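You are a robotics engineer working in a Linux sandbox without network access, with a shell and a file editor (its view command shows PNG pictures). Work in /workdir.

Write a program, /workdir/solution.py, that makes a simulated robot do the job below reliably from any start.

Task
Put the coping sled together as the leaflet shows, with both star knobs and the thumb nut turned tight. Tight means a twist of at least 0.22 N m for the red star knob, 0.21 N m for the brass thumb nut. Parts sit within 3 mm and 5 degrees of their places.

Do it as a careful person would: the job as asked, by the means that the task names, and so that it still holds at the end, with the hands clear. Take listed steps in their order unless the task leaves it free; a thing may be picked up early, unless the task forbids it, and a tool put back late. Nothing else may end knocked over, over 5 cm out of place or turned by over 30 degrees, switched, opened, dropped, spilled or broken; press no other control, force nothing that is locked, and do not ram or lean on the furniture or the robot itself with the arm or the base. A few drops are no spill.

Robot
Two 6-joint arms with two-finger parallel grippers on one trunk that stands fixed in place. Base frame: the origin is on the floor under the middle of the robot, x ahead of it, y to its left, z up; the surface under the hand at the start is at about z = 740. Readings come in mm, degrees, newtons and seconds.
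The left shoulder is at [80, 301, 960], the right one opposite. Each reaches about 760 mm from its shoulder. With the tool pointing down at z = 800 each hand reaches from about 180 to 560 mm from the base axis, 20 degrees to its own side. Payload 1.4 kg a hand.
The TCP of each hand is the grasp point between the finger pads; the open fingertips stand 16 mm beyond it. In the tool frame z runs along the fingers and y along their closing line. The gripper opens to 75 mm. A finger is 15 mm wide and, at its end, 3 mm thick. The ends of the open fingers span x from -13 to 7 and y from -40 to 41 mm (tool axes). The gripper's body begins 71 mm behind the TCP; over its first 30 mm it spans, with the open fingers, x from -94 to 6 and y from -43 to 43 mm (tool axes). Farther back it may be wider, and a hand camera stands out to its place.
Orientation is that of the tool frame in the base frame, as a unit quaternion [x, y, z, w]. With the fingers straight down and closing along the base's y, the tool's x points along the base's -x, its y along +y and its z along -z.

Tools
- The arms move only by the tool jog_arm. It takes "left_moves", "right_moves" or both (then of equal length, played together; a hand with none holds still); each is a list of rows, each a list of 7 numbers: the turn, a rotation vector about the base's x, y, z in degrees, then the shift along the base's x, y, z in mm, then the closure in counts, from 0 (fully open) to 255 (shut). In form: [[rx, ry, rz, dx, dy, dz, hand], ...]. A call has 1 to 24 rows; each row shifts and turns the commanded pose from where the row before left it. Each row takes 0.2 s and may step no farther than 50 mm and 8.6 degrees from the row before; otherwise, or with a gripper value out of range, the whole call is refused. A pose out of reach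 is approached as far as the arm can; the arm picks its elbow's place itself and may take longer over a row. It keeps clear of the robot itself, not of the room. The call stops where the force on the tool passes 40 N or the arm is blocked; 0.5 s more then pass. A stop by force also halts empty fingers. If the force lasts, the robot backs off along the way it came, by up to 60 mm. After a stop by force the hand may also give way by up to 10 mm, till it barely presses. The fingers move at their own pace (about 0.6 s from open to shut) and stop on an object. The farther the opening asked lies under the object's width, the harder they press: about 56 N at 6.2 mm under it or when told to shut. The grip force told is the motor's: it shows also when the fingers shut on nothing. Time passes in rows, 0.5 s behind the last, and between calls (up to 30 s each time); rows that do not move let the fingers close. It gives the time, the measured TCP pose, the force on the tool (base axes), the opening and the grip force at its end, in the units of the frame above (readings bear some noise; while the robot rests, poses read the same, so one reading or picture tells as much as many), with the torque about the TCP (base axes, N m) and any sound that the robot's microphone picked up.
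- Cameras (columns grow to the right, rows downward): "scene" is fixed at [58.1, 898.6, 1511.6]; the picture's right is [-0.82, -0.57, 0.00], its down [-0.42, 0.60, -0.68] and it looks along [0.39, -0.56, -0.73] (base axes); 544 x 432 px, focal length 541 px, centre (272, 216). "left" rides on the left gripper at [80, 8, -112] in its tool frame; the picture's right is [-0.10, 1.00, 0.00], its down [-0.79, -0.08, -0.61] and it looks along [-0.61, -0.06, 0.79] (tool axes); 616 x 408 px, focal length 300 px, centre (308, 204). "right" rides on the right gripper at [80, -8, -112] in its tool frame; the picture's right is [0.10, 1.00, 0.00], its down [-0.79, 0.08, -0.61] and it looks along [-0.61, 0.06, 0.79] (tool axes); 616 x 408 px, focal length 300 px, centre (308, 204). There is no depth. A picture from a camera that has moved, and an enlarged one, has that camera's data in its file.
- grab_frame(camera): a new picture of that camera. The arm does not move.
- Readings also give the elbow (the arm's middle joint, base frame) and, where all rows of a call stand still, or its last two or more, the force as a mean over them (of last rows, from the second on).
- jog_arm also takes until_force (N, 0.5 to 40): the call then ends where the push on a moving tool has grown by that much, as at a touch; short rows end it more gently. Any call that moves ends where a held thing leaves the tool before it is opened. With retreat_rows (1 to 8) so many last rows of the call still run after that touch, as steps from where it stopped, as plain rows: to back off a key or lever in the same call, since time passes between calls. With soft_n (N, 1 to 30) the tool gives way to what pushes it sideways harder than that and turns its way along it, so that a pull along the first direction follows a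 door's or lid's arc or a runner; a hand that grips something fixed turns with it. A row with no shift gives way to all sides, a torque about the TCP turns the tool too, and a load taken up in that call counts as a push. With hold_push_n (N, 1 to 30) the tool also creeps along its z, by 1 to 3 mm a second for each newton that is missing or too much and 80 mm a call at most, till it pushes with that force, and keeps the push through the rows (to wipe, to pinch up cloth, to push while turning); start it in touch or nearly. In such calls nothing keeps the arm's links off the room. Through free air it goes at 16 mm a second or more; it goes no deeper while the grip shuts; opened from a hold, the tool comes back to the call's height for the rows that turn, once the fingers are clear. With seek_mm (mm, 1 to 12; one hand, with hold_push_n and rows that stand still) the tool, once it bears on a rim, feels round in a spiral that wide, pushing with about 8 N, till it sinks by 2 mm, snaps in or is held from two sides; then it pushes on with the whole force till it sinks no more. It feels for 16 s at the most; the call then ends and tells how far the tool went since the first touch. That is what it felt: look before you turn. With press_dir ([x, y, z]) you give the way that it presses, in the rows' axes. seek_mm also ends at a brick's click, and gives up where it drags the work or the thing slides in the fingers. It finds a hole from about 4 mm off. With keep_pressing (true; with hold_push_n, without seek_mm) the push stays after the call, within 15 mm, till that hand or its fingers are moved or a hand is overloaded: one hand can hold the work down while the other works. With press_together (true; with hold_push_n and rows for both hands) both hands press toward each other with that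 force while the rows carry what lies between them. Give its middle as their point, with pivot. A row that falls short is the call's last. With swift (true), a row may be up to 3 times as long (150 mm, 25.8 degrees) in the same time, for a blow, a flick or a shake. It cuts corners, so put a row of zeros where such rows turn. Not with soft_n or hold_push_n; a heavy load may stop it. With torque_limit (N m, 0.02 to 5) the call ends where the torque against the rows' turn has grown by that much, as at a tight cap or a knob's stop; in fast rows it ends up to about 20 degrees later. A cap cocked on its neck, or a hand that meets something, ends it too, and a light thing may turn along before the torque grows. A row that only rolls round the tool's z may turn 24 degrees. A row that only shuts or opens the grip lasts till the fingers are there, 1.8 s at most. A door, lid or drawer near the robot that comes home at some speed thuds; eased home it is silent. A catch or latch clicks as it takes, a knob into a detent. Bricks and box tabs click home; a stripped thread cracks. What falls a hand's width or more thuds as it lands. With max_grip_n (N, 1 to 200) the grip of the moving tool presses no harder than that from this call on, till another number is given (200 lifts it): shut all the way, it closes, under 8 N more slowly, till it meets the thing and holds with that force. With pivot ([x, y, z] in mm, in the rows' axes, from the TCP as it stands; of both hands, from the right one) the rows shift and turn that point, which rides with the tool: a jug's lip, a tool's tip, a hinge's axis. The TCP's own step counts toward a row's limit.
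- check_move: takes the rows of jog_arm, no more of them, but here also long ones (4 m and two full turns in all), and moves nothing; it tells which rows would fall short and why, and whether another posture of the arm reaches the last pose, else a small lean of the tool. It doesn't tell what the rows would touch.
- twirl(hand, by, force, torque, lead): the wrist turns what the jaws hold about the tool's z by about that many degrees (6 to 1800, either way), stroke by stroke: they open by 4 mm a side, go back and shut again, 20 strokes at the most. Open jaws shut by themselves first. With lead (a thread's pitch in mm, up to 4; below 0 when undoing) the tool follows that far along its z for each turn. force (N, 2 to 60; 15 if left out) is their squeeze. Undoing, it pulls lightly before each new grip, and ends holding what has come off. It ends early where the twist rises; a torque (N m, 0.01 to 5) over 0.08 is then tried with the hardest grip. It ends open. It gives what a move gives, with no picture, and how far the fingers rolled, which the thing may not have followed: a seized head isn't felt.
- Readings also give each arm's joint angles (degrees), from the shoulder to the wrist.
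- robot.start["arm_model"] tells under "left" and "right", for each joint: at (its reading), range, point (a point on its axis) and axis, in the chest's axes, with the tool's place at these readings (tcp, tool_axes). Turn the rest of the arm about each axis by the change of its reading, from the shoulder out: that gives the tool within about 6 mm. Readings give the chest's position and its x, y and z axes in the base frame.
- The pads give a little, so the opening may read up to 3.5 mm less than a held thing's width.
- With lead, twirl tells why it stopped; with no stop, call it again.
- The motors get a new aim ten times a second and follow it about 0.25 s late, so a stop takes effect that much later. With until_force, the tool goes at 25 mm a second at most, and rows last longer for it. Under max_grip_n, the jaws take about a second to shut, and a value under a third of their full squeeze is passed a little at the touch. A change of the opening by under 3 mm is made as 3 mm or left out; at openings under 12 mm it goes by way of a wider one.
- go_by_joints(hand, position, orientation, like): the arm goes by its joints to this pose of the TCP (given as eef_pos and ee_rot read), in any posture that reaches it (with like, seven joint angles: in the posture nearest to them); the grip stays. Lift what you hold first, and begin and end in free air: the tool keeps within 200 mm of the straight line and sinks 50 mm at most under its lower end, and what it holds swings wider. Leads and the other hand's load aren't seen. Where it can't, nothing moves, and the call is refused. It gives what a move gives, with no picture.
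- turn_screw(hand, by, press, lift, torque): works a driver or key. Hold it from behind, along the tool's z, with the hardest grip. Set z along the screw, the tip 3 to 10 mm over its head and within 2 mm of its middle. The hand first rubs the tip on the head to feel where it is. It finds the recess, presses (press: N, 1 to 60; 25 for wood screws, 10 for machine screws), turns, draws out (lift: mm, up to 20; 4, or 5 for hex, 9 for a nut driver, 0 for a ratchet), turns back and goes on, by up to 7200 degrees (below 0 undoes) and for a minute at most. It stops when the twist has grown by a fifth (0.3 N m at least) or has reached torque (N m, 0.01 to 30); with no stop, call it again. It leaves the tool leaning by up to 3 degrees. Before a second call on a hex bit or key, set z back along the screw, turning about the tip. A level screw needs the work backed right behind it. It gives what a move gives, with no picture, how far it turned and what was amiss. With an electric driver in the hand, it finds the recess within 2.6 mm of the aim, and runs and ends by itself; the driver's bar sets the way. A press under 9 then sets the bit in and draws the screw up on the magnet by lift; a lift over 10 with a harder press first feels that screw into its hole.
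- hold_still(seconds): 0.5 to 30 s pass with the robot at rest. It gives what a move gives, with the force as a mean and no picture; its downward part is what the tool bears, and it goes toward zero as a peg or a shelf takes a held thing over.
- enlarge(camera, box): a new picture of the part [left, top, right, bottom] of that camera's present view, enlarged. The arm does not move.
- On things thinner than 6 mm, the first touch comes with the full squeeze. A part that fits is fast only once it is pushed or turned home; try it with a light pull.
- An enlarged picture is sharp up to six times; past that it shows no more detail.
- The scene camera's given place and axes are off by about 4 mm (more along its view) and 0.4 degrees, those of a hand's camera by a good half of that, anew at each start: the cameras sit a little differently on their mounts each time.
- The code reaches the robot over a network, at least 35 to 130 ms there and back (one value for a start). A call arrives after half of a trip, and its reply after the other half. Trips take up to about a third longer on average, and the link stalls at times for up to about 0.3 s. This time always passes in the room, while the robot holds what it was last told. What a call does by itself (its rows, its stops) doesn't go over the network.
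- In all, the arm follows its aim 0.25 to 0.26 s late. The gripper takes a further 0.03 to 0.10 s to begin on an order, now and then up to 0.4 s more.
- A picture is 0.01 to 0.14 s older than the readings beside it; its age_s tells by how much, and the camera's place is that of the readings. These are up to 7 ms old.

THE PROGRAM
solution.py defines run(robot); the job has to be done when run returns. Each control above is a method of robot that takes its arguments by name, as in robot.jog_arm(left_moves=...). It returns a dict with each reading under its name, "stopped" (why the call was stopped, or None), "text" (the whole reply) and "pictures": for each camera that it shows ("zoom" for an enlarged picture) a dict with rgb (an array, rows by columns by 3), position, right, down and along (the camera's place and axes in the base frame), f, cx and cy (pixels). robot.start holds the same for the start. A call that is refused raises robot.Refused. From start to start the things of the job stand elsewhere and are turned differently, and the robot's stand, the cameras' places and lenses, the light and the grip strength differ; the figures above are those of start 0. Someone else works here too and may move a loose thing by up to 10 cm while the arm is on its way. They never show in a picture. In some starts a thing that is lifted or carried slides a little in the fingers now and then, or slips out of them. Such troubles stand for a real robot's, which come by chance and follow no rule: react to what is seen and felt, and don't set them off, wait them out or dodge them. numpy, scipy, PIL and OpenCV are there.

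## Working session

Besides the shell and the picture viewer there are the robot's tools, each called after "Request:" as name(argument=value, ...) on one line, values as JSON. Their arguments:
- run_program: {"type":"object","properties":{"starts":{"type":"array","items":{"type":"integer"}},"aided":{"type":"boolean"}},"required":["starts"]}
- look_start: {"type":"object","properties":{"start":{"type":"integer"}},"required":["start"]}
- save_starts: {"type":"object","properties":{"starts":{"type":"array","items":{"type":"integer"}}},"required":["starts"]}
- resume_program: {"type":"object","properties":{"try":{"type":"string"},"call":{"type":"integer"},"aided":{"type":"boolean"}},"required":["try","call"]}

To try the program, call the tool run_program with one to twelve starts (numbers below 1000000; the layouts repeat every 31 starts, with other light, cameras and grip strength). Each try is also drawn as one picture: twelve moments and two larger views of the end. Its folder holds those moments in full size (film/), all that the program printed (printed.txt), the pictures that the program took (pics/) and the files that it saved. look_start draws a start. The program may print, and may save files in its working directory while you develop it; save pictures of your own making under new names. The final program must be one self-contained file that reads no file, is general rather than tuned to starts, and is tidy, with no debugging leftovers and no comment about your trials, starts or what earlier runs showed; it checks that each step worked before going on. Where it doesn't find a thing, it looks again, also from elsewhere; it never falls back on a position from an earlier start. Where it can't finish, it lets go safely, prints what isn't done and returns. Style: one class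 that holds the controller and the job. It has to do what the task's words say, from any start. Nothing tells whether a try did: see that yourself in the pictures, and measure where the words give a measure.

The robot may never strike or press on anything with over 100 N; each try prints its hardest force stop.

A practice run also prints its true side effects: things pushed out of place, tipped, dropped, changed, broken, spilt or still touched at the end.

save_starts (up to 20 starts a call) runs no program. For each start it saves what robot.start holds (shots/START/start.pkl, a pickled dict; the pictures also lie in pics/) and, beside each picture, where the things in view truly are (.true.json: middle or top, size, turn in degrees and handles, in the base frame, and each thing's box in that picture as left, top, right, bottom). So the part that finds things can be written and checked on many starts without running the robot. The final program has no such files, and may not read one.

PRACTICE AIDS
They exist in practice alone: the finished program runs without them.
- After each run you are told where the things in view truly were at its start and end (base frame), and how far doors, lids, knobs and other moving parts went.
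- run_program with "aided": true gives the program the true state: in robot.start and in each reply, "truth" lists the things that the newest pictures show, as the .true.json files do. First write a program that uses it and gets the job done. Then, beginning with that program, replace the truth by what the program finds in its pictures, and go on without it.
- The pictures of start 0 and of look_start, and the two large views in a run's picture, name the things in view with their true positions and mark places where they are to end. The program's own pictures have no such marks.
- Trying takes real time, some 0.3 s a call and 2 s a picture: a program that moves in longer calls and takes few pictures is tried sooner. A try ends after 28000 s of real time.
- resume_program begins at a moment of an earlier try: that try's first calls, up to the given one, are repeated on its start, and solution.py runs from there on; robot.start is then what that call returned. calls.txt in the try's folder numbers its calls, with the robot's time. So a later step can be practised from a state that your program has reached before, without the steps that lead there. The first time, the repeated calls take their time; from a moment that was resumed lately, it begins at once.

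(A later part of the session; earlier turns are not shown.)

```bash
cd /workdir; cat src/d_models.py src/m_motion.py
```

```text
# ---------------------------------------------------------------- the hand and the things of the job

# Limits of log(red / green), log(green / blue) and log(brightest), all relative to the table's wood.
COLOURS = {
    "wood": ((-0.05, 0.06), (-0.07, 0.09), (-0.9, 0.6)),
    "woody": ((-0.05, 0.16), (-0.08, 0.3), (-1.2, 1)),
    "green": ((-2, -0.22), (-0.3, 0.3), (-2.2, 0.1)),
    "dark": ((-0.35, 0.12), (-0.75, 0.02), (-4, -0.62)),
    "shade": ((-2, 0.1), (-0.7, 0.4), (-4, -0.85)),
    "white": ((-0.2, -0.04), (-0.35, -0.1), (-0.6, 1)),
    "cherry": ((0.27, 0.55), (0.02, 0.36), (-1.4, 0.4)),
    "orange": ((0.35, 1.5), (0.33, 3), (-1.4, 0.7)),
    "warm": ((0.16, 1.5), (-0.25, 3), (-2, 0.7)),
    "red": ((0.5, 3), (-0.45, 0.2), (-2, 0.3)),
    "blue": ((-3, -0.28), (-3, -0.42), (-2.2, 0.5)),
    "slate": ((-0.6, -0.08), (-0.6, -0.08), (-2.5, -0.2)),
    "walnut": ((0.1, 0.38), (-0.17, 0.22), (-2.2, -0.55)),
    "brass": ((-0.02, 0.38), (0.28, 3), (-1.8, 0.8)),
    "steel": ((-0.25, -0.04), (-0.42, -0.12), (-1.4, 0.6)),
}


def finger(side):
    """A finger's two blades, with its inner face at y = 0."""
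    tip = [(x, y, 15) for x in (6, -6.3) for y in (0, 2.7)]
    waist = [(x, y, -11) for x in (6, -26) for y in (0, 7.25)]
    root = [(x, y, z) for x, z in ((6, -51), (6, -67), (-57, -49), (-57, -67)) for y in (2.5, 23.8)]
    return np.array(tip + waist) * (1, side, 1), np.array(waist + root) * (1, side, 1)


OPEN_FINGERS = join(*[hull(blade + (0, side * 37.5, 0), 1.5) for side in (1, -1) for blade in finger(side)])
FINGERS = {side: [solid(blade) for blade in finger(side)]
           + block((-94, -57), sorted((0, side * 22)), (-67, -47)).solids for side in (1, -1)}
HOUSING = block((-94, 8), (-48, 48), (-101, -57)).solids
WRIST = block((-82, -6), (-38, 38), (-205, -100)).solids + block((-10, 90), (-14, 14), (-134, -116)).solids + [
    solid([(x, y, z) for x, z in ((91, -103.5), (107.5, -124.8), (85.4, -141.8), (69, -120.5)) for y in (-23, 23)])]


def hand_solids(opening):
    return HOUSING + [body for side in (1, -1) for body in moved(FINGERS[side], shift(0, side * opening / 2))]


def stud(x, y, top):
    tip = lathe([(4, top - 16), (4, top - 1.9), (3.05, top)], (x, y), METAL, 16, 2.2)
    return join(piece(tip.edges[np.abs(tip.edges[:, 2] - top + 2) < 1], tip.rings), holes([(x, y)], 3.05, top, 16),
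                piece(solids=lathe([(4, 12), (4, top - 2), (3, top)], (x, y)).solids))


def pin(x, y):
    tip = lathe([(3, 12), (3, PIN_TOP - 1.2), (1.85, PIN_TOP)], (x, y), METAL, 12, 99)
    return join(piece(tip.edges[tip.edges[:, 2] == PIN_TOP], solids=tip.solids), holes([(x, y)], 3, PIN_TOP - 1.2, 12))


STUDS = {"A": (-95, -12, 74.8), "B": (0, -12, 74.8), "C": (78, -20, 95.2)}
PINS, PIN_TOP = [(-95, -50), (-95, 26), (0, -50), (0, 26), (-60, 60), (60, 60)], 24.0
LETTERING = np.array([[(x, y, 12) for x in np.arange(40, 112, 1.5)] for y in (-66, -64, -62, -60)])
BASE = join(block((-125, 125), (-75, 75), (0, 12), step=4), *[stud(*s) for s in STUDS.values()], *[pin(*p) for p in PINS])
BASE_SKIN = skin(BASE.solids)
PEG_HEIGHT = 17.0
BOARD_SKIN = skin(join(block((-55, 55), (-22, 22), (0, 10)),
                       *[lathe([(8, 10), (8, PEG_HEIGHT - 1)], (x, 0)) for x in (-30, 30)]).solids)
TRUNK_SKIN = skin(block((100, 166), (-440, 440), (60, 118)).solids, 12)
LEAFLET_SKIN = skin([solid([(x, y, z) for x in (-210, 210) for y, z in ((0, 0), (130, 266), (193, 0))])], 12)


def kind(name, colour, shape, period, width, tips, pinch, place=0.0, lead=0.0, rim=None):
    """A sort of part, which looks the same after a turn by period (0: by any turn).

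    It is that wide between the fingers. They close along its y on y = place, lead mm short of its middle,
    with their tips and the middle of their touch at those heights. Rim is its colour seen at a slant.
    """
    span = np.abs(shape.edges[shape.edges[:, 12] == HOLE, 0]).max(initial=0) * (period > 100)
    extent = np.ptp(np.vstack([body.points for body in shape.solids]), axis=0)
    sort = Record(name=name, colour=colour, rim=rim or colour, shape=shape, period=period, width=width, tips=tips,
                  pinch=pinch, place=place, lead=lead, skin=skin(shape.solids), height=extent[2], span=span,
                  radius=norm(extent) / 2, area=np.sort(extent)[1:].prod(), frame=np.eye(4), tipped=False)
    sort.upright, sort.rests = sort, [sort]
    return sort


def add_rest(upright, rotation, period, width=None, touch=None):
    """Adds a way in which a part lies when it has tipped over, as a kind of its own; the fingers touch it at that point."""
    touch = apply(rotation, touch or (0, 0, upright.pinch))
    frame = shift(-touch[0], -touch[1], -apply(rotation, upright.skin)[:, 2].min()) @ rotation
    pinch = max(touch[2] + frame[2, 3], 8)
    rest = kind(upright.name, upright.colour, laid(upright.shape, frame), period, width or upright.width,
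                max(pinch - 9, 1.5), pinch, lead=upright.lead, rim=upright.rim)
    rest.upright, rest.frame, rest.span, rest.tipped = upright, frame, upright.span, True
    upright.rests.append(rest)


GUARD = kind("chip guard", "orange", join(
    block((-85, 85), (-10.65, 9), (0, 5.7)), block((-85, 85), (8.6, 14.15), (0, 41.8), group=WALL),
    holes([(-60, 0), (60, 0)], 3.55, 5.7)), 360, 6, 20, 31, place=11.4, lead=20, rim="warm")
FENCE = kind("fence block", "cherry", join(
    block((-54, 54), (-13, 13), (0, 18), 0.35), holes([(0, 0)], 4.6, 18), holes([(-38, 0), (38, 0)], 3.5, 18)),
    180, 26, 3, 11, rim="warm")
SPACER = kind("spacer", "dark", join(
    lathe([(9.5, 0), (10, 0.5), (10, 13.5), (9.5, 14)]), holes([(0, 0)], 4.55, 14)), 0, 20, 2.5, 8, rim="shade")
BAR = kind("clamp bar", "blue", join(
    block((-66, 66), (-15, 15), (0, 10), 0.25), holes([(-47.5, 0), (47.5, 0)], 4.7, 10)), 180, 30, 2, 6,
    rim="blue slate")
WASHER = kind("washer", "steel", join(
    lathe([(13.5, 0), (14, 0.5), (14, 4.5), (13.5, 5)], group=METAL), holes([(0, 0)], 4.5, 5),
    piece(circle((0, 0), 13.8, 4.8, (0, 1), (1, 0), FACE))), 0, 28, -2, 2.5)
KNOB = kind("star knob", "red", join(
    star([(16.8, 10.1), (18.4, 12), (18.4, 21), (16.8, 23.1)], 2.5), lathe([(10.2, 0), (10.2, 10.1)])), 72, 37.5, 10, 17)
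GRIP = kind("walnut grip", "walnut", join(
    lathe([(17.8, 0), (17.8, 5.1), (13.5, 12.4), (16.4, 30), (16.45, 57.8), (12.6, 70)], splits=(2,)),
    holes([(0, 0)], 4.55, 70)), 0, 33, 33, 45)
NUT = kind("thumb nut", "brass", join(
    lathe([(14, 6.3), (14.5, 6.8), (14.5, 14.3), (13.6, 15.7)]), lathe([(8.7, 0), (8.7, 6.3)]), holes([(0, 0)], 4.35, 15.7)),
    0, 28.6, 4.5, 10.5)
STUD = kind("stud", "steel", lathe([(4, 12), (4, STUDS["B"][2])]), 0, 8, 30, 42)
KINDS = (GUARD, FENCE, SPACER, BAR, WASHER, KNOB, GRIP, NUT)
add_rest(GUARD, turn("x", -90), 360, touch=(0, -4, 2.85))
add_rest(FENCE, turn("x", 90), 180, 18, (0, 4, 9))
add_rest(BAR, turn("x", 90), 180, 10, (0, 6, 5))
add_rest(SPACER, turn("y", 90), 180, touch=(0, 0, 7))
add_rest(GRIP, turn("y", 91.5), 360)
for sort, slant in ((KNOB, 58), (NUT, 50)):
    for angle in (slant, 90, 180):
        add_rest(sort, turn("y", angle) @ turn("z", 36), sort.period if angle == 180 else 360)

# The leaflet's order: each part's kind and its seat on the base.
STEPS = [(GUARD, shift(0, 60, 12)),
         *[(FENCE, shift(x, -12, 12) @ turn("z", 90)) for x in (-95, 0)],
         *[(SPACER, shift(x, -12, 30)) for x in (-95, 0)],
         (BAR, shift(-47.5, -12, 44)),
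         *[(WASHER, shift(x, -12, 54)) for x in (-95, 0)],
         *[(KNOB, shift(x, -12, 59)) for x in (-95, 0)],
         (GRIP, shift(78, -20, 12)),
         (NUT, shift(78, -20, 82))]
SLED_SKIN = np.vstack([BASE_SKIN] + [apply(seat, kind.skin) for kind, seat in STEPS])

THREADED, PITCH = (KNOB, NUT), 1.25
TIGHT = 0.38  # N m, a good margin over what is asked
BEARING = 9.0  # N, with which the hand holds the base down while it tightens
NEAR_SEAT = 3.0
HOVER, ROOM = 50.0, 24.0
TILTS = {15: 0.0, 5: 1.5, 25: 0.7, 35: 2.5, 45: 5.0}  # each with the cost of using it
STRETCHES = {50: 7.0, 55: 9.0, 60: 11.0, 65: 13.0, 70: 15.0}
BACK_TILTS = {-5: 2.0, -15: 3.0, -25: 5.0}
RELAY_COST = 4.0
FAILED_NEAR = np.array([15, 15, 15, 25, 25, 25])  # tool poses this near to one that has failed cost more
# Where the hands look from: swing and reach from the shoulder, height, yaw and tilt; mirrored for the right arm.
STATIONS = ((30, 300, 250, 30, 0), (25, 420, 200, 10, 5), (-10, 300, 250, -10, 0), (-15, 430, 190, -40, 10),
            (-45, 380, 220, -20, 0), (-40, 420, 200, -75, 0), (5, 200, 250, 30, -10))
MORE_STATIONS = ((50, 380, 220, 50, 5), (5, 500, 190, 5, 20), (-30, 500, 190, -30, 20), (10, 330, 170, 70, 0),
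                 (-25, 280, 200, -90, -10))


def tips_at(kind, tilt):
    """How high the fingertips take a part: higher than usual where the camera would touch the table."""
    t = np.radians(tilt)
    return max(kind.tips, 101.5 * np.sin(t) - 140.3 * np.cos(t) + 7)


def grasp_on(kind, heading, tilt):
    """The tool's pose in a part's frame."""
    t = np.radians(tilt)
    height = tips_at(kind, tilt) + 15.5 * np.cos(t) + 6 * abs(np.sin(t))
    back = kind.lead + (10 if tilt in STRETCHES else (height - kind.pinch) * np.tan(t))
    return shift(0, kind.place, height) @ turn("z", heading) @ tool_pose((-back, 0, 0), 0, tilt)


def releases(kind, hold):
    """The tool's poses over a spot from which to let go of a part that has that pose in the tool, the best first.

    The cost is for how far the part leans then, and for how far it falls.
    """
    hand, ways = np.vstack([body.points for body in hand_solids(kind.width) + WRIST]), []
    for tilt in range(-45, 66, 5):
        tool = tool_pose((0, 0, 0), 0, tilt)
        pose = tool @ hold
        lean = lean_of(pose if kind.span else pose @ kind.frame)
        standing = -apply(pose, kind.skin)[:, 2].min()
        height = max(standing, (6.0 * (norm(hand, axis=1) > 45) - apply(tool, hand)[:, 2]).max())
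        ways.append(Record(cost=lean / 3 + (height - standing) / 1.5,
                           tool=turn("z", -yaw_of(pose)) @ shift(*-pose[:2, 3], height) @ tool))
    return sorted(ways, key=lambda way: way.cost)


def swung(kind, heading, skew):
    """How a part swings round when the fingers shut on it askew."""
    pivot = shift(0, kind.place) @ turn("z", heading) @ shift(-kind.lead, 0)
    return pivot @ turn("z", skew) @ inv(pivot)


def opening_for(kind, skew=0):
    return min(kind.width + 16 + 0.8 * abs(skew), 71)


def fits_between(kind, opening):
    """Whether shut fingers read the opening that they have on that kind of part."""
    return abs(opening + 1.5 - kind.width) < 4


def hover_over(kind, tool):
    """Where the tool waits before a grasp, so that its camera has the whole part in view."""
    slant = max(180 - lean_of(tool) - 28, 0)
    back = unit(tool[:3, 0] * (1, 1, 0)) * max(0.4 * kind.radius * (kind.period > 100), slant)
    return shift(back + (0, 0, HOVER - 0.4 * slant)) @ tool


def nearest_twin(kind, pose, other, seated=False):
    """Of the turns of a part about its axis that look the same, or sit the same, the one nearest to another pose."""
    angle = yaw_of(inv(pose) @ other)
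    return pose @ turn("z", angle - (wrap(angle, kind.period) if kind.period > 100 * seated else 0))


def entries(seat):
    """The heights over its seat at which a part meets the tips of its studs and of its pins."""
    tips = [top for x, y, top in STUDS.values() if abs(y - seat[1, 3]) < 1 and abs(x - seat[0, 3]) < 50][:1]
    return [top - seat[2, 3] for top in tips + [PIN_TOP] * int(seat[2, 3] < PIN_TOP and seat[0, 3] < 50)]


def footprint(x, y):
    """Points that cover a rectangle with those half sizes."""
    return np.array([(a, b, 0) for a in np.linspace(-x, x, int(x / 5)) for b in np.linspace(-y, y, int(y / 5))])


def strain(span):
    """The cost of fine work that far from the shoulder."""
    return np.maximum(span - 490, 0) / 12


def cheapest(ways):
    return min(ways, key=lambda way: way.cost, default=Record(cost=np.inf))


def least(options):
    return min((cost for cost, _, _ in options.values()), default=40)


def link(starts, ends, part, target):
    """The cheapest carry that takes a part with one set of options and leaves it at a target with another."""
    return cheapest(Record(part=part, cost=cost + ends[key][0], hand=key[0], tilt=key[1], heading=heading, skew=skew,
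                           seated=False, target=target @ turn("z", ends[key][1] - heading))
                    for key, (cost, heading, skew) in starts.items() if key in ends)


def closure_for(opening):
    return int(np.clip(255 * (1 - opening / 75), 0, 255))


class SledBuilder:
    """The controller of both arms and the job that they do."""

    def __init__(self, robot):
        self.robot = robot
        self.arms = {}
        for i, (hand, side) in enumerate(SIDE.items()):
            lens = read_picture(robot.start["pictures"][hand])
            mount = inv(tool_reading(robot.start, hand)) @ lens.pose
            self.arms[hand] = Record(
                name=hand, root=shift(60, side * 300, 960), lens=lens, told_mount=mount, mount=mount,
                wood=wood_colour([lens]), closure=0, held=None, parked=False, way=np.zeros(6),
                friction=np.c_[np.zeros(6), FRICTION], doubt=np.tile(np.eye(2) * 0.09, (6, 1, 1)),
                errors=3 + len(ERROR_MEAN) * i + np.arange(len(ERROR_MEAN)))
        self.parts = [Record(kind=kind, pose=None, level=0.0, spread=None, in_camera=None, mounted=False, seat=None, moves=0)
                      for kind, _ in STEPS]
        self.base, self.table, self.fixtures = False, None, {"trunk": (on_table(0, 0), TRUNK_SKIN)}
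        self.steps, self.failed = list(STEPS), []
        self.read(robot.start)
        self.state = np.r_[np.zeros(3), ERROR_MEAN, ERROR_MEAN]
        self.covariance = np.diag(np.r_[60, 60, 10, ERROR_SPREAD, ERROR_SPREAD] ** 2)
        for arm in self.arms.values():
            self.trust_start(arm)

    # ------------------------------------------------------------ readings and their errors

    def read(self, reply):
        for hand, arm in self.arms.items():
            j, s = reply[hand + "_joint angles"], SIDE[hand]
            arm.q = refine(arm.root, [-s * j[0], j[1], j[3], j[4], s * (j[5] - 90), s * j[6]], tool_reading(reply, hand))
            arm.width = reply[hand + "_width"]
            arm.force = np.array(reply[hand + "_contact_force"])
        return reply

    def correction(self, arm, q, way, state=None):
        """What the links' true angles have beyond the motors' readings: offset, play and sag."""
        errors = (self.state if state is None else state)[arm.errors]
        load = weight_on_joints(q)
        return errors[:6] - errors[6:12] * way + np.array([0, errors[12] * load[0], 0, errors[13] * load[1], 0, 0])

    def root(self, arm, state=None):
        errors = (self.state if state is None else state)[arm.errors]
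        return arm.root @ from_vector(np.r_[errors[14:16], 0, errors[16:]])

    def true_pose(self, arm, q, way, state=None):
        return forward(self.root(arm, state), q + self.correction(arm, q, way, state))

    def angles(self, arm):
        return arm.q + self.correction(arm, arm.q, arm.way)

    def tool(self, arm):
        return self.true_pose(arm, arm.q, arm.way)

    def rates(self, arm, function):
        """How a function of the state changes with the base's pose and with an arm's errors."""
        here = function(self.state)
        rates = np.zeros((len(here), len(self.state)))
        for i in (0, 1, 2, *arm.errors):
            rates[:, i] = (function(self.state + 0.01 * np.eye(len(self.state))[i]) - here) / 0.01
        return rates

    def update(self, rates, surprise, spread, left):
        """Corrects the state by a measurement that had that spread beforehand and has that much left."""
        gain = self.covariance @ rates.T @ inv(spread)
        self.state = self.state + gain @ surprise
        self.covariance = self.covariance - gain @ (spread - left) @ gain.T

    def trust_start(self, arm):
        """In its start posture an arm's grasp point is close to where it is read."""
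        def miss(state):
            return gap(forward(arm.root, arm.q), self.true_pose(arm, arm.q, arm.way, state))[3:]

        rates = self.rates(arm, miss)
        self.update(rates, -miss(self.state), rates @ self.covariance @ rates.T + np.eye(3) * 2 ** 2, 0)

    def solve(self, arm, pose):
        """True joint angles for a tool pose, or None where the motors cannot get there."""
        angles = inverse(self.root(arm), pose)
        return angles if angles is not None and self.room_in_joints(arm, angles) > 0 else None

    def room_in_joints(self, arm, angles):
        q = angles - self.state[arm.errors[:6]]
        return np.minimum(q - JOINT_LOW, JOINT_HIGH - q).min()

    # ------------------------------------------------------------ motion

    def take_over(self, arm):
        """Makes the robot's commanded pose a known one: the pose that is read."""
        pose, q, s = forward(arm.root, arm.q), arm.q, SIDE[arm.name]
        arm.command = q.copy()
        with suppress(self.robot.Refused):
            self.read(self.robot.go_by_joints(
                hand=arm.name, position=pose[:3, 3].tolist(),
                orientation=Rotation.from_matrix(pose[:3, :3]).as_quat().tolist(),
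                like=[float(a) for a in (-s * q[0], q[1], 0, q[2], q[3], 90 + s * q[4], s * q[5])]))

    def play(self, arm, commands, hold=0, **options):
        """Sends joint commands as rows; tells whether they all ran."""
        rows, scale = [], 3 if options.get("swift") else 1
        for command in commands:
            start = arm.command
            step = gap(forward(arm.root, start), forward(arm.root, command))
            count = int(max(norm(step[:3]) / 8.2, norm(step[3:]) / 47) / scale) + 1
            poses = [forward(arm.root, q) for q in np.linspace(start, command, count + 1)]
            rows += [[*map(float, gap(a, b)), arm.closure] for a, b in zip(poses, poses[1:])]
            arm.command = command
        rows += [[0.0] * 6 + [arm.closure]] * hold
        for i in range(0, len(rows), 24):
            reply = self.read(self.robot.jog_arm(**{arm.name + "_moves": rows[i:i + 24]}, **options))
            dropped = arm.held and arm.width < arm.held.kind.width / 2
            if dropped or reply["stopped"] or "out of reach" in reply["text"]:
                self.take_over(arm)
                if dropped:
                    raise InterruptedError(f"the {arm.held.kind.name} has slipped out")
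                return False
        return True

    def drive(self, arm, path, pace=1.0, hold=1, free=True, bearing=0.0, **options):
        """Follows true joint angles, bearing down with so many N.

        Each motor is led by as much as its friction takes; idle ones are left slack.
        """
        before, here, way = arm.q, self.angles(arm), np.zeros(6)
        commands, command, travel = [], arm.q + self.trail(arm, arm.q, 0, bearing), np.zeros(6)
        for angles in timed(arm.root, [here, *path], pace):
            moving = np.abs(angles - here) > 0.04
            travel = np.where(moving & (np.sign(angles - here) != way), 0, travel) + np.abs(angles - here) * moving
            way, here = np.where(moving, np.sign(angles - here), way), np.where(moving, angles, here)
            led = here - self.correction(arm, here, way) + self.trail(arm, here, way, bearing)
            command = np.where(moving, led, command).clip(JOINT_LOW - LEAD_ROOM, JOINT_HIGH + LEAD_ROOM)
            commands.append(command)
        done = self.play(arm, commands, hold, **options)
        change = arm.q - before
        arm.way = np.where(travel > 1, way, (arm.way + change / ERROR_MEAN[6:12]).clip(-1, 1))
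        self.age_calibration(arm, np.abs(change))
        if done and free:
            astray = np.abs(arm.command - arm.q - self.trail(arm, arm.q, way, 0))[way != 0].max(initial=0) > ASTRAY
            self.learn_friction(arm, np.abs(change), way)
            if astray:
                self.take_over(arm)
        return done

    @staticmethod
    def trail(arm, q, way, bearing):
        """How far the joints stay behind their commands when they slide that way and the hand bears down."""
        loaded = -bearing * np.degrees(jacobian(arm.root, q)[5]) / 1000 / STIFFNESS if bearing else 0
        return loaded + arm.friction[:, 0] + arm.friction[:, 1] * friction_scale(q) * way

    def learn_friction(self, arm, change, way):
        """Updates each joint's bias and friction from how far it rests behind its command."""
        for j in np.flatnonzero(way):
            doubt = arm.doubt[j] + np.eye(2) * (0.05 ** 2 + min(change[j] * 0.008, 0.15) ** 2)
            h = np.array([1, way[j] * friction_scale(arm.q)[j]])
            gain = doubt @ h / (h @ doubt @ h + (0.17 if change[j] > 0.08 else 0.05) ** 2)
            arm.friction[j] += gain * np.clip(arm.command[j] - arm.q[j] - h @ arm.friction[j], -0.7, 0.7)
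            arm.friction[j] = arm.friction[j].clip((-1.5, 0.15), (1.5, 3.0))
            arm.doubt[j] = doubt - np.outer(gain, h @ doubt)

    def age_calibration(self, arm, moved):
        offsets = arm.errors[:6]
        self.covariance[offsets, offsets] += np.minimum(0.02 + 0.003 * moved, 0.08) ** 2

    def fingers(self, arm, opening):
        """Opens to that many mm, or shuts."""
        arm.closure = closure_for(opening)
        for _ in range(3):
            if self.play(arm, [], hold=1 if opening else 2):
                break
```

```bash
cd /workdir; sed -n 35,62p src/c_vis.py; cat src/n_sight.py src/o_plan.py src/p_survey.py
```

```text
    """Bilinear values at a two-dimensional array of pixels."""
    return cv2.remap(image, (pixels - 0.5).astype(np.float32), None, cv2.INTER_LINEAR,
                     borderMode=cv2.BORDER_REPLICATE)


def hidden(points, eye, solids, grow):
    """Which points lie behind one of the solids, as seen from the eye."""
    result = np.zeros(len(points), bool)
    for body in solids:
        normals, offsets = body.planes[:, :3], body.planes[:, 3] - grow
        start = normals @ eye + offsets
        rate = (points - eye) @ normals.T
        with np.errstate(divide="ignore", invalid="ignore"):
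            cross = -start / rate
        enter = np.where(rate < 0, cross, 0).max(1)
        leave = np.where(rate > 0, cross, 1).min(1).clip(max=1)
        result |= enter < leave
    return result


def contour(shape, pose, blockers=()):
    """Visible edge points of a shape, with outward normals and groups; pose and blockers in the camera's frame."""
    if hasattr(shape, "whole"):
        points, normals, groups = contour(shape.whole, pose @ shape.frame, blockers)
        return apply(shape.frame, points), normals @ shape.frame[:3, :3].T, groups
    eye, e = inv(pose)[:3, 3], shape.edges
    ray = unit(eye - e[:, :3])
    facing = np.c_[(ray * e[:, 6:9]).sum(1), (ray * e[:, 9:12]).sum(1)]

    # ------------------------------------------------------------ sight

    def look(self, arm, at=None, margin=8.0):
        """A picture from a hand's camera, enlarged round some points in that camera's frame if they are given."""
        if at is None:
            picture = self.robot.grab_frame(camera=arm.name)["pictures"][arm.name]
        else:
            lens = arm.lens
            pixels = project(lens, at).clip(0, lens.size)
            need = np.ptp(pixels, axis=0) + 2 * margin * lens.f / at[:, 2].mean()
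            size = lens.size * np.clip((need / lens.size).max(), 0.2, 1)
            corner = ((pixels.min(0) + pixels.max(0) - size) / 2).clip(0, lens.size - size)
            box = [int(edge) for edge in (*corner, *(corner + size))]
            picture = self.robot.enlarge(camera=arm.name, box=box)["pictures"]["zoom"]
        view = read_picture(picture)
        before, arm.q = arm.q, refine(arm.root, arm.q, view.pose @ inv(arm.told_mount), 0.3)
        view.arm, view.q, view.way, view.opening = arm, arm.q, arm.way, arm.width
        if np.abs(arm.q - before).max() > ASTRAY:
            self.take_over(arm)
        return self.develop(view)

    def develop(self, view):
        """Scales a view's colours by the table's and marks what the hand hides."""
        view.image = view.raw / view.arm.wood
        view.fingers = moved(hand_solids(view.opening), inv(view.arm.mount))
        view.hand = silhouette(view, [body.points for body in view.fingers], int(view.f / 90))
        return view

    def camera(self, view, state=None):
        return self.true_pose(view.arm, view.q, view.way, state) @ view.arm.mount

    def expect(self, view, pose=None):
        """A pose (or the base's) in a view's camera, how the state moves it there, and its covariance."""
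        def seen(state):
            return inv(self.camera(view, state)) @ (on_table(*state[:3]) if pose is None else pose)

        expected = seen(self.state)
        rates = self.rates(view.arm, lambda state: to_vector(inv(expected) @ seen(state)))
        joints = rates[:, view.arm.errors[:6]]
        return expected, rates, (rates @ self.covariance @ rates.T + joints @ joints.T * 0.1 ** 2
                                 + np.diag([0.2, 0.2, 0.2, 0.7, 0.7, 0.7]) ** 2)

    def blockers(self, view, but=()):
        """The solids of the hand and of the parts, in a view's camera."""
        to_camera, bodies = inv(self.camera(view)), list(view.fingers)
        for part in self.parts:
            if part not in but and (part is view.arm.held or part.pose is not None):
                pose = part.in_camera if part is view.arm.held else to_camera @ self.place_of(part)
                bodies += moved(part.kind.shape.solids, pose)
        return bodies

    def place_of(self, part):
        return self.base_pose() @ part.seat if part.mounted else part.pose

    def base_pose(self):
        return on_table(*self.state[:3])

    def fit_base(self, views, start=None):
        """Fits the base and corrects the state by it; gives its pose by this camera, or None."""
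        expected, rates, spread = self.expect(views[0])
        reach = 12.0 if start is not None else np.clip(3 * np.sqrt(np.trace(spread[3:, 3:])), 4, 15)
        mounted = [part for part in self.parts if part.mounted]
        found = fit(BASE, "green shade", views, expected, spread, self.blockers(views[0], mounted), reach, start, mounted)
        if found.share < 0.6 or found.count < 25:
            return None
        self.update(rates, to_vector(inv(expected) @ found.pose), spread, found.spread)
        return self.camera(views[0]) @ found.pose

    def measure_base(self, views, anywhere=False):
        """Fits the base where it was, else a little way off, else wherever the first view shows it."""
        found, covariance = self.fit_base(views), self.covariance.copy()
        if found is None:
            self.doubt_base(12, 6)
            found = self.fit_base(views)
        if found is None and anywhere:
            camera = self.camera(views[0])
            start = match_base(views[0], camera, "wood")[1]
            self.doubt_base(80, 30)
            found = self.fit_base(views, inv(camera) @ start @ turn("z", 180 * (abs(wrap(yaw_of(start) - self.state[2])) > 90)))
        if found is None:
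            self.covariance = covariance
        return found

    def calibrate_mount(self, arm):
        """Finds where the camera sits from how the open fingers look."""
        view = self.look(arm, apply(inv(arm.told_mount), [(0, y, z) for y in (-45, 45) for z in (-15, 15)]))
        found = fit(OPEN_FINGERS, "dark", [view], inv(arm.told_mount), np.diag([0.1, 0.1, 0.1, 3, 3, 3]) ** 2, (), 6)
        if found.share > 0.7:
            arm.mount = inv(found.pose)

    def find_base(self, views):
        """Finds the base in survey views, and with it the errors of both arms."""
        matches = sorted(((*match_base(view, self.camera(view)), view) for view in views), key=lambda m: -m[0])
        matches = [(inv(self.camera(view)) @ pose, view) for score, pose, view in matches if score > 0.3]
        if not matches:
            return False
        pose = self.camera(matches[0][1]) @ matches[0][0]
        self.state[:3] = *pose[:2, 3], yaw_of(pose)
        self.doubt_base(60, 10)
        used, covariance = [], self.covariance
        for start, view in matches:
            expected, _, spread = self.expect(view)
            start = start @ turn("z", 180 * (abs(yaw_of(inv(expected) @ start)) > 90))
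            known = np.trace(spread[3:, 3:]) < 25
            if known or norm(gap(expected, start)[3:]) < 130:
                if self.fit_base([view], None if known else start) is not None:
                    used.append(view)
        if self.lettering(used, 180) > self.lettering(used, 0):
            self.state[2] += 180
        self.covariance = covariance
        used = [view for view in used if self.fit_base([view]) is not None]
        return all(any(view.arm is arm for view in used) for arm in self.arms.values())

    def doubt_base(self, shifted, turned):
        """Allows for the base having moved by about so much."""
        self.covariance[:3, :3] += np.diag([shifted, shifted, turned]) ** 2

    def lettering(self, views, yaw):
        """How patchy the base looks where its name is printed, were it turned by that yaw."""
        values = []
        for view in views:
            pixels = project(view, apply(inv(self.camera(view)) @ self.base_pose() @ turn("z", yaw), LETTERING))
            shown = in_frame(view, pixels) & (sample(view.hand.astype(np.float32), pixels) == 0)
            steps = np.abs(np.diff(np.log(sample(view.image, pixels)[..., 0] + 0.04), axis=1))
            values += list(steps[shown[:, 1:] & shown[:, :-1]])
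        return np.mean(values) if values else 0.0

    # ------------------------------------------------------------ room to move

    def furniture(self):
        return np.vstack([apply(pose, points) for pose, points in self.fixtures.values()])

    def obstacles(self, but=(), fixed=True):
        """Points on everything that stands on the table, or on the parts alone."""
        clouds = [apply(self.base_pose(), BASE_SKIN)] * (self.base and fixed) + [self.furniture()] * fixed
        clouds += [apply(self.place_of(part), part.kind.skin) for part in self.parts
                   if part.pose is not None and part not in but]
        return np.vstack(clouds + [np.zeros((0, 3))])

    def clearance(self, arm, angles, opening, points, load=()):
        """How far the arm, and a load given as solids in the tool's frame, stay from some points."""
        frames = joint_frames(self.root(arm), angles)
        local = apply(inv(frames[-1]), points)
        room = distance(local[(np.abs(local - (0, 0, -70)) < 190).all(1)], [*hand_solids(opening), *WRIST, *load])
        tall = points[points[:, 2] > TABLE + 60]
        for a, b in ((frames[2][:3, 3], frames[3][:3, 3]), (frames[3][:3, 3], frames[4][:3, 3])):
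            share = np.clip((tall - a) @ (b - a) / ((b - a) @ (b - a)), 0, 1)
            room = min(room, norm(tall - a - np.outer(share, b - a), axis=1).min(initial=200) - 55)
        lowest = min(apply(frames[-1], body.points)[:, 2].min() for body in HOUSING + WRIST)
        return min(room, lowest - TABLE)

    def load_of(self, arm):
        return moved(arm.held.kind.shape.solids, arm.mount @ arm.held.in_camera) if arm.held else []

    def upright(self, arm, angles, rise, spare=4.0):
        """Joint angles along a straight rise of the tool, as far as the joints can follow it with an angle to spare.

        At the edge of the arm's reach the tool leans back a little as it rises.
        """
        frames, path, lean = joint_frames(self.root(arm), angles), [angles], 0.0
        spare, point = min(spare, self.room_in_joints(arm, angles) - 1), frames[-1][:3, 3]
        for dz in np.linspace(0, rise, int(rise / 12) + 2)[1:] if rise > 0 else ():
            for lean in np.minimum(lean + np.arange(0, 1.6, 0.5), 12):
                leaning = from_vector(np.r_[-lean * frames[1][:3, 1], point + (0, 0, dz)]) @ shift(-point)
                q = inverse(self.root(arm), leaning @ frames[-1])
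                if q is not None and self.room_in_joints(arm, q) >= spare and q[2] >= min(angles[2], BENT):
                    path.append(q)
                    break
            else:
                break
        return path

    def route(self, arm, goal):
        """The lowest way to some joint angles, up, across and down, that keeps clear of everything.

        Where the tool cannot rise straight up far enough, the shoulder lifts it on the way across.
        """
        here, points, load = self.angles(arm), self.obstacles(), self.load_of(arm)
        heights = [forward(self.root(arm), q)[2, 3] for q in (here, goal)]
        levels = [0, *(level for level in TABLE + np.arange(70, 271, 25) if level > min(heights))]
        best = (-np.inf, None)
        for level, lift in [*product(levels, [0]), *product([TABLE + 170], (8, 16, 24, 32))]:
            up, down = (self.upright(arm, q, level - z) for q, z in zip((here, goal), heights))
            bends = np.linspace(up[-1], down[-1], 6)[[1, 4]] - (0, lift, 0, 0, 0, 0)
            across = [up[-1], *(bends.clip(JOINT_LOW, JOINT_HIGH) if lift else ()), down[-1]]
            room = ROOM
            for q in subdivided(across, 2.5):
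                lowest = min(apply(forward(self.root(arm), q), body.points)[:, 2].min() for body in FINGERS[1] + load)
                room = min(room, lowest - TABLE, self.clearance(arm, q, arm.width, points, load))
                if room <= best[0]:
                    break
            if room > best[0] + 0.5:
                best = room, up[1:] + across[1:-1] + down[::-1]
            if room >= ROOM:
                break
        return best[1] if best[0] > 4 else None

    def travel(self, arm, goal):
        """Goes to some joint angles, if there are any, once the other arm is out of the way."""
        if goal is None or not all(other is arm or other.parked or self.park(other) for other in self.arms.values()):
            return False
        if arm.parked:
            self.take_over(arm)  # a stop of the other arm has reset this one's command too
        arm.parked = False
        return self.follow(arm, goal)

    def follow(self, arm, goal):
        for _ in range(3):
            path = self.route(arm, goal)
            if path is not None and self.drive(arm, path):
                return True
            self.rise(arm, 30)
        return False

    def rise(self, arm, height, pace=0.5):
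        path = self.upright(arm, self.angles(arm), height, -2)
        return len(path) > 1 and self.drive(arm, path[1:], pace, free=False)

    def park(self, arm):
        side = SIDE[arm.name]
        arm.parked = self.follow(arm, inverse(self.root(arm), tool_pose([250, side * 480, 980], side * 40)))
        return arm.parked

    # ------------------------------------------------------------ finding things

    def survey(self, stations):
        """Takes pictures of the table from stations given as swing, reach, height, yaw and tilt."""
        views = []
        for arm in sorted(self.arms.values(), key=lambda arm: arm.parked):
            side = SIDE[arm.name]
            self.fingers(arm, 75)
            for swing, reach, height, yaw, tilt in stations:
                point = apply(arm.root @ turn("z", side * swing), (reach, 0, 0))
                goal = self.solve(arm, tool_pose((*point[:2], TABLE + height), side * yaw, tilt))
                if goal is not None and self.travel(arm, goal):
                    views.append(self.look(arm))
                    if arm.mount is arm.told_mount:
                        self.calibrate_mount(arm)
        return views

    def viewpoints(self, point, away):
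        """Arms and joint angles, the easiest first, from which a camera has a point in free view that far away."""
        points, found = self.obstacles(), []
        for arm in [arm for arm in self.arms.values() if arm.held] or self.arms.values():
            for yaw, tilt in product(range(0, 360, 20), (5, 20, 35)):
                pose = tool_pose(point, yaw, tilt) @ shift(-apply(arm.mount, (0, -0.3 * away, 0.95 * away)))
                cost = TILTS[5] * tilt / 30 + 2 * arm.parked + self.effort(arm, pose, pose, 75, points, 8)
                if cost < np.inf and self.clearance(arm, self.solve(arm, pose), 75, points) > 15:
                    found.append(Record(cost=cost, arm=arm, yaw=yaw, angles=self.solve(arm, pose)))
        chosen = []
        for candidate in sorted(found, key=lambda candidate: candidate.cost):
            if all(abs(wrap(candidate.yaw - other.yaw)) > 45 for other in chosen):
                chosen.append(candidate)
        return chosen

    def views_of(self, point, away):
        """Pictures of a point from one side after another, by the hand that holds something if there is one."""
        for viewpoint in self.viewpoints(point, away)[:4]:
            if not viewpoint.arm.held:
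                viewpoint.arm.closure = 0
            if self.travel(viewpoint.arm, viewpoint.angles):
                yield self.look(viewpoint.arm)

    def search_base(self):
        """Looks for the base round the place where it was; tells whether it was found."""
        return any(self.measure_base([view], anywhere=True) is not None
                   for view in self.views_of(self.base_pose()[:3, 3], 340))

    def search(self, part):
        """Looks for a part round the place where it was, from several sides; tells whether it was found."""
        if not any(part in self.notice(view) for view in self.views_of(part.pose[:3, 3], 290)):
            part.pose = None
        return part.pose is not None

    def map_table(self, views):
        """Finds the table's top and the leaflet that stands on it."""
        wood, white = (np.max([plan_view(view, self.camera(view), colour_mask(name, view.image), 0) for view in views], 0)
                       for name in ("wood", "white"))
        score, pose = match_rectangle(white * (1 - wood), wood, (210, 96), 25, range(-178, 0, 2))
        if score > 0.3:
            self.fixtures["leaflet"] = pose @ shift(0, -96, 0), LEAFLET_SKIN
        labels, _ = ndimage.label(ndimage.binary_opening(wood > 0.5, iterations=2))
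        top = labels == np.bincount(labels[labels > 0]).argmax()
        self.table = ConvexHull(GRID[top][:, :2]).equations

    def inside_table(self, points):
        """How far some points stay from the table's edge."""
        return -(np.atleast_2d(points)[:, :2] @ self.table[:, :2].T + self.table[:, 2]).max()

    def sightings(self, view, kinds=KINDS):
        """The loose parts that a view seems to show, each with a measure of how sure that is."""
        camera, seen = self.camera(view), []
        built = [apply(inv(camera) @ self.place_of(part), body.points)
                 for part in self.parts if part.mounted for body in part.kind.shape.solids]
        view.hand = view.hand | silhouette(view, built, 5)
        for kind in kinds:
            for overlap, pose in match_blobs(view, camera, kind, PEG_HEIGHT * (kind is WASHER)):
                beyond_base = (np.abs(apply(inv(self.base_pose()), pose[:3, 3])[:2]) - (125, 75)).max()
                steep = unit(camera[:3, 3] - pose[:3, 3])[2] > 0.3
                if not steep or beyond_base < 0 or self.inside_table(pose[:3, 3]) < 0 or self.behind_leaflet(pose[:3, 3]):
                    continue
                spread = np.diag([1, 1, 8 if kind.period else 0.5, 5, 5, 3]) ** 2
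                found = fit_lying(kind, view, inv(camera) @ pose, spread, view.fingers, 5)
                sure = overlap * found.share * wood_around(view, kind.shape, found.pose)
                if sure > 0.15:
                    seen.append(Record(kind=kind, pose=levelled(camera @ found.pose), level=pose[2, 3] - TABLE, sure=sure,
                                       weight=(sure / found.pose[2, 3]) ** 2))
        return seen

    def behind_leaflet(self, point):
        if "leaflet" not in self.fixtures:
            return False
        x, y, _ = apply(inv(self.fixtures["leaflet"][0]), point)
        return abs(x) < 210 and y > 0

    def find_parts(self, views):
        """Gives each loose part the place where most views show one of its kind."""
        seen = sorted((s for view in views for s in self.sightings(view)), key=lambda s: -s.weight)
        groups = []
        for s in seen:
            group = next((g for g in groups if g[0].kind is s.kind and apart(g[0].pose, s.pose) < 28), None)
            groups.append([s]) if group is None else group.append(s)
        loose = [part for part in self.parts if not part.mounted]
        for part in loose:
            part.pose = None
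        for group in sorted(groups, key=lambda g: -sum(s.sure ** 2 for s in g)):
            kind, pose = group[0].kind, group[0].pose.copy()
            pose[:3, 3] = np.average([s.pose[:3, 3] for s in group], 0, [s.weight for s in group])
            part = next((part for part in loose if part.kind is kind and part.pose is None), None)
            others = self.obstacles(fixed=False)
            if part and distance(others, moved(kind.shape.solids, pose)) > -2:
                part.pose, part.level = pose, group[0].level

    def find_board(self):
        """The peg board lies under the two washers."""
        poses = [part.pose for part in self.parts if part.kind is WASHER and part.pose is not None]
        if "board" not in self.fixtures and len(poses) == 2 and abs(apart(*poses) - 60) < 15:
            a, b = (pose[:2, 3] for pose in poses)
            self.fixtures["board"] = on_table(*(a + b) / 2, np.degrees(np.arctan2(*(b - a)[::-1]))), BOARD_SKIN
```

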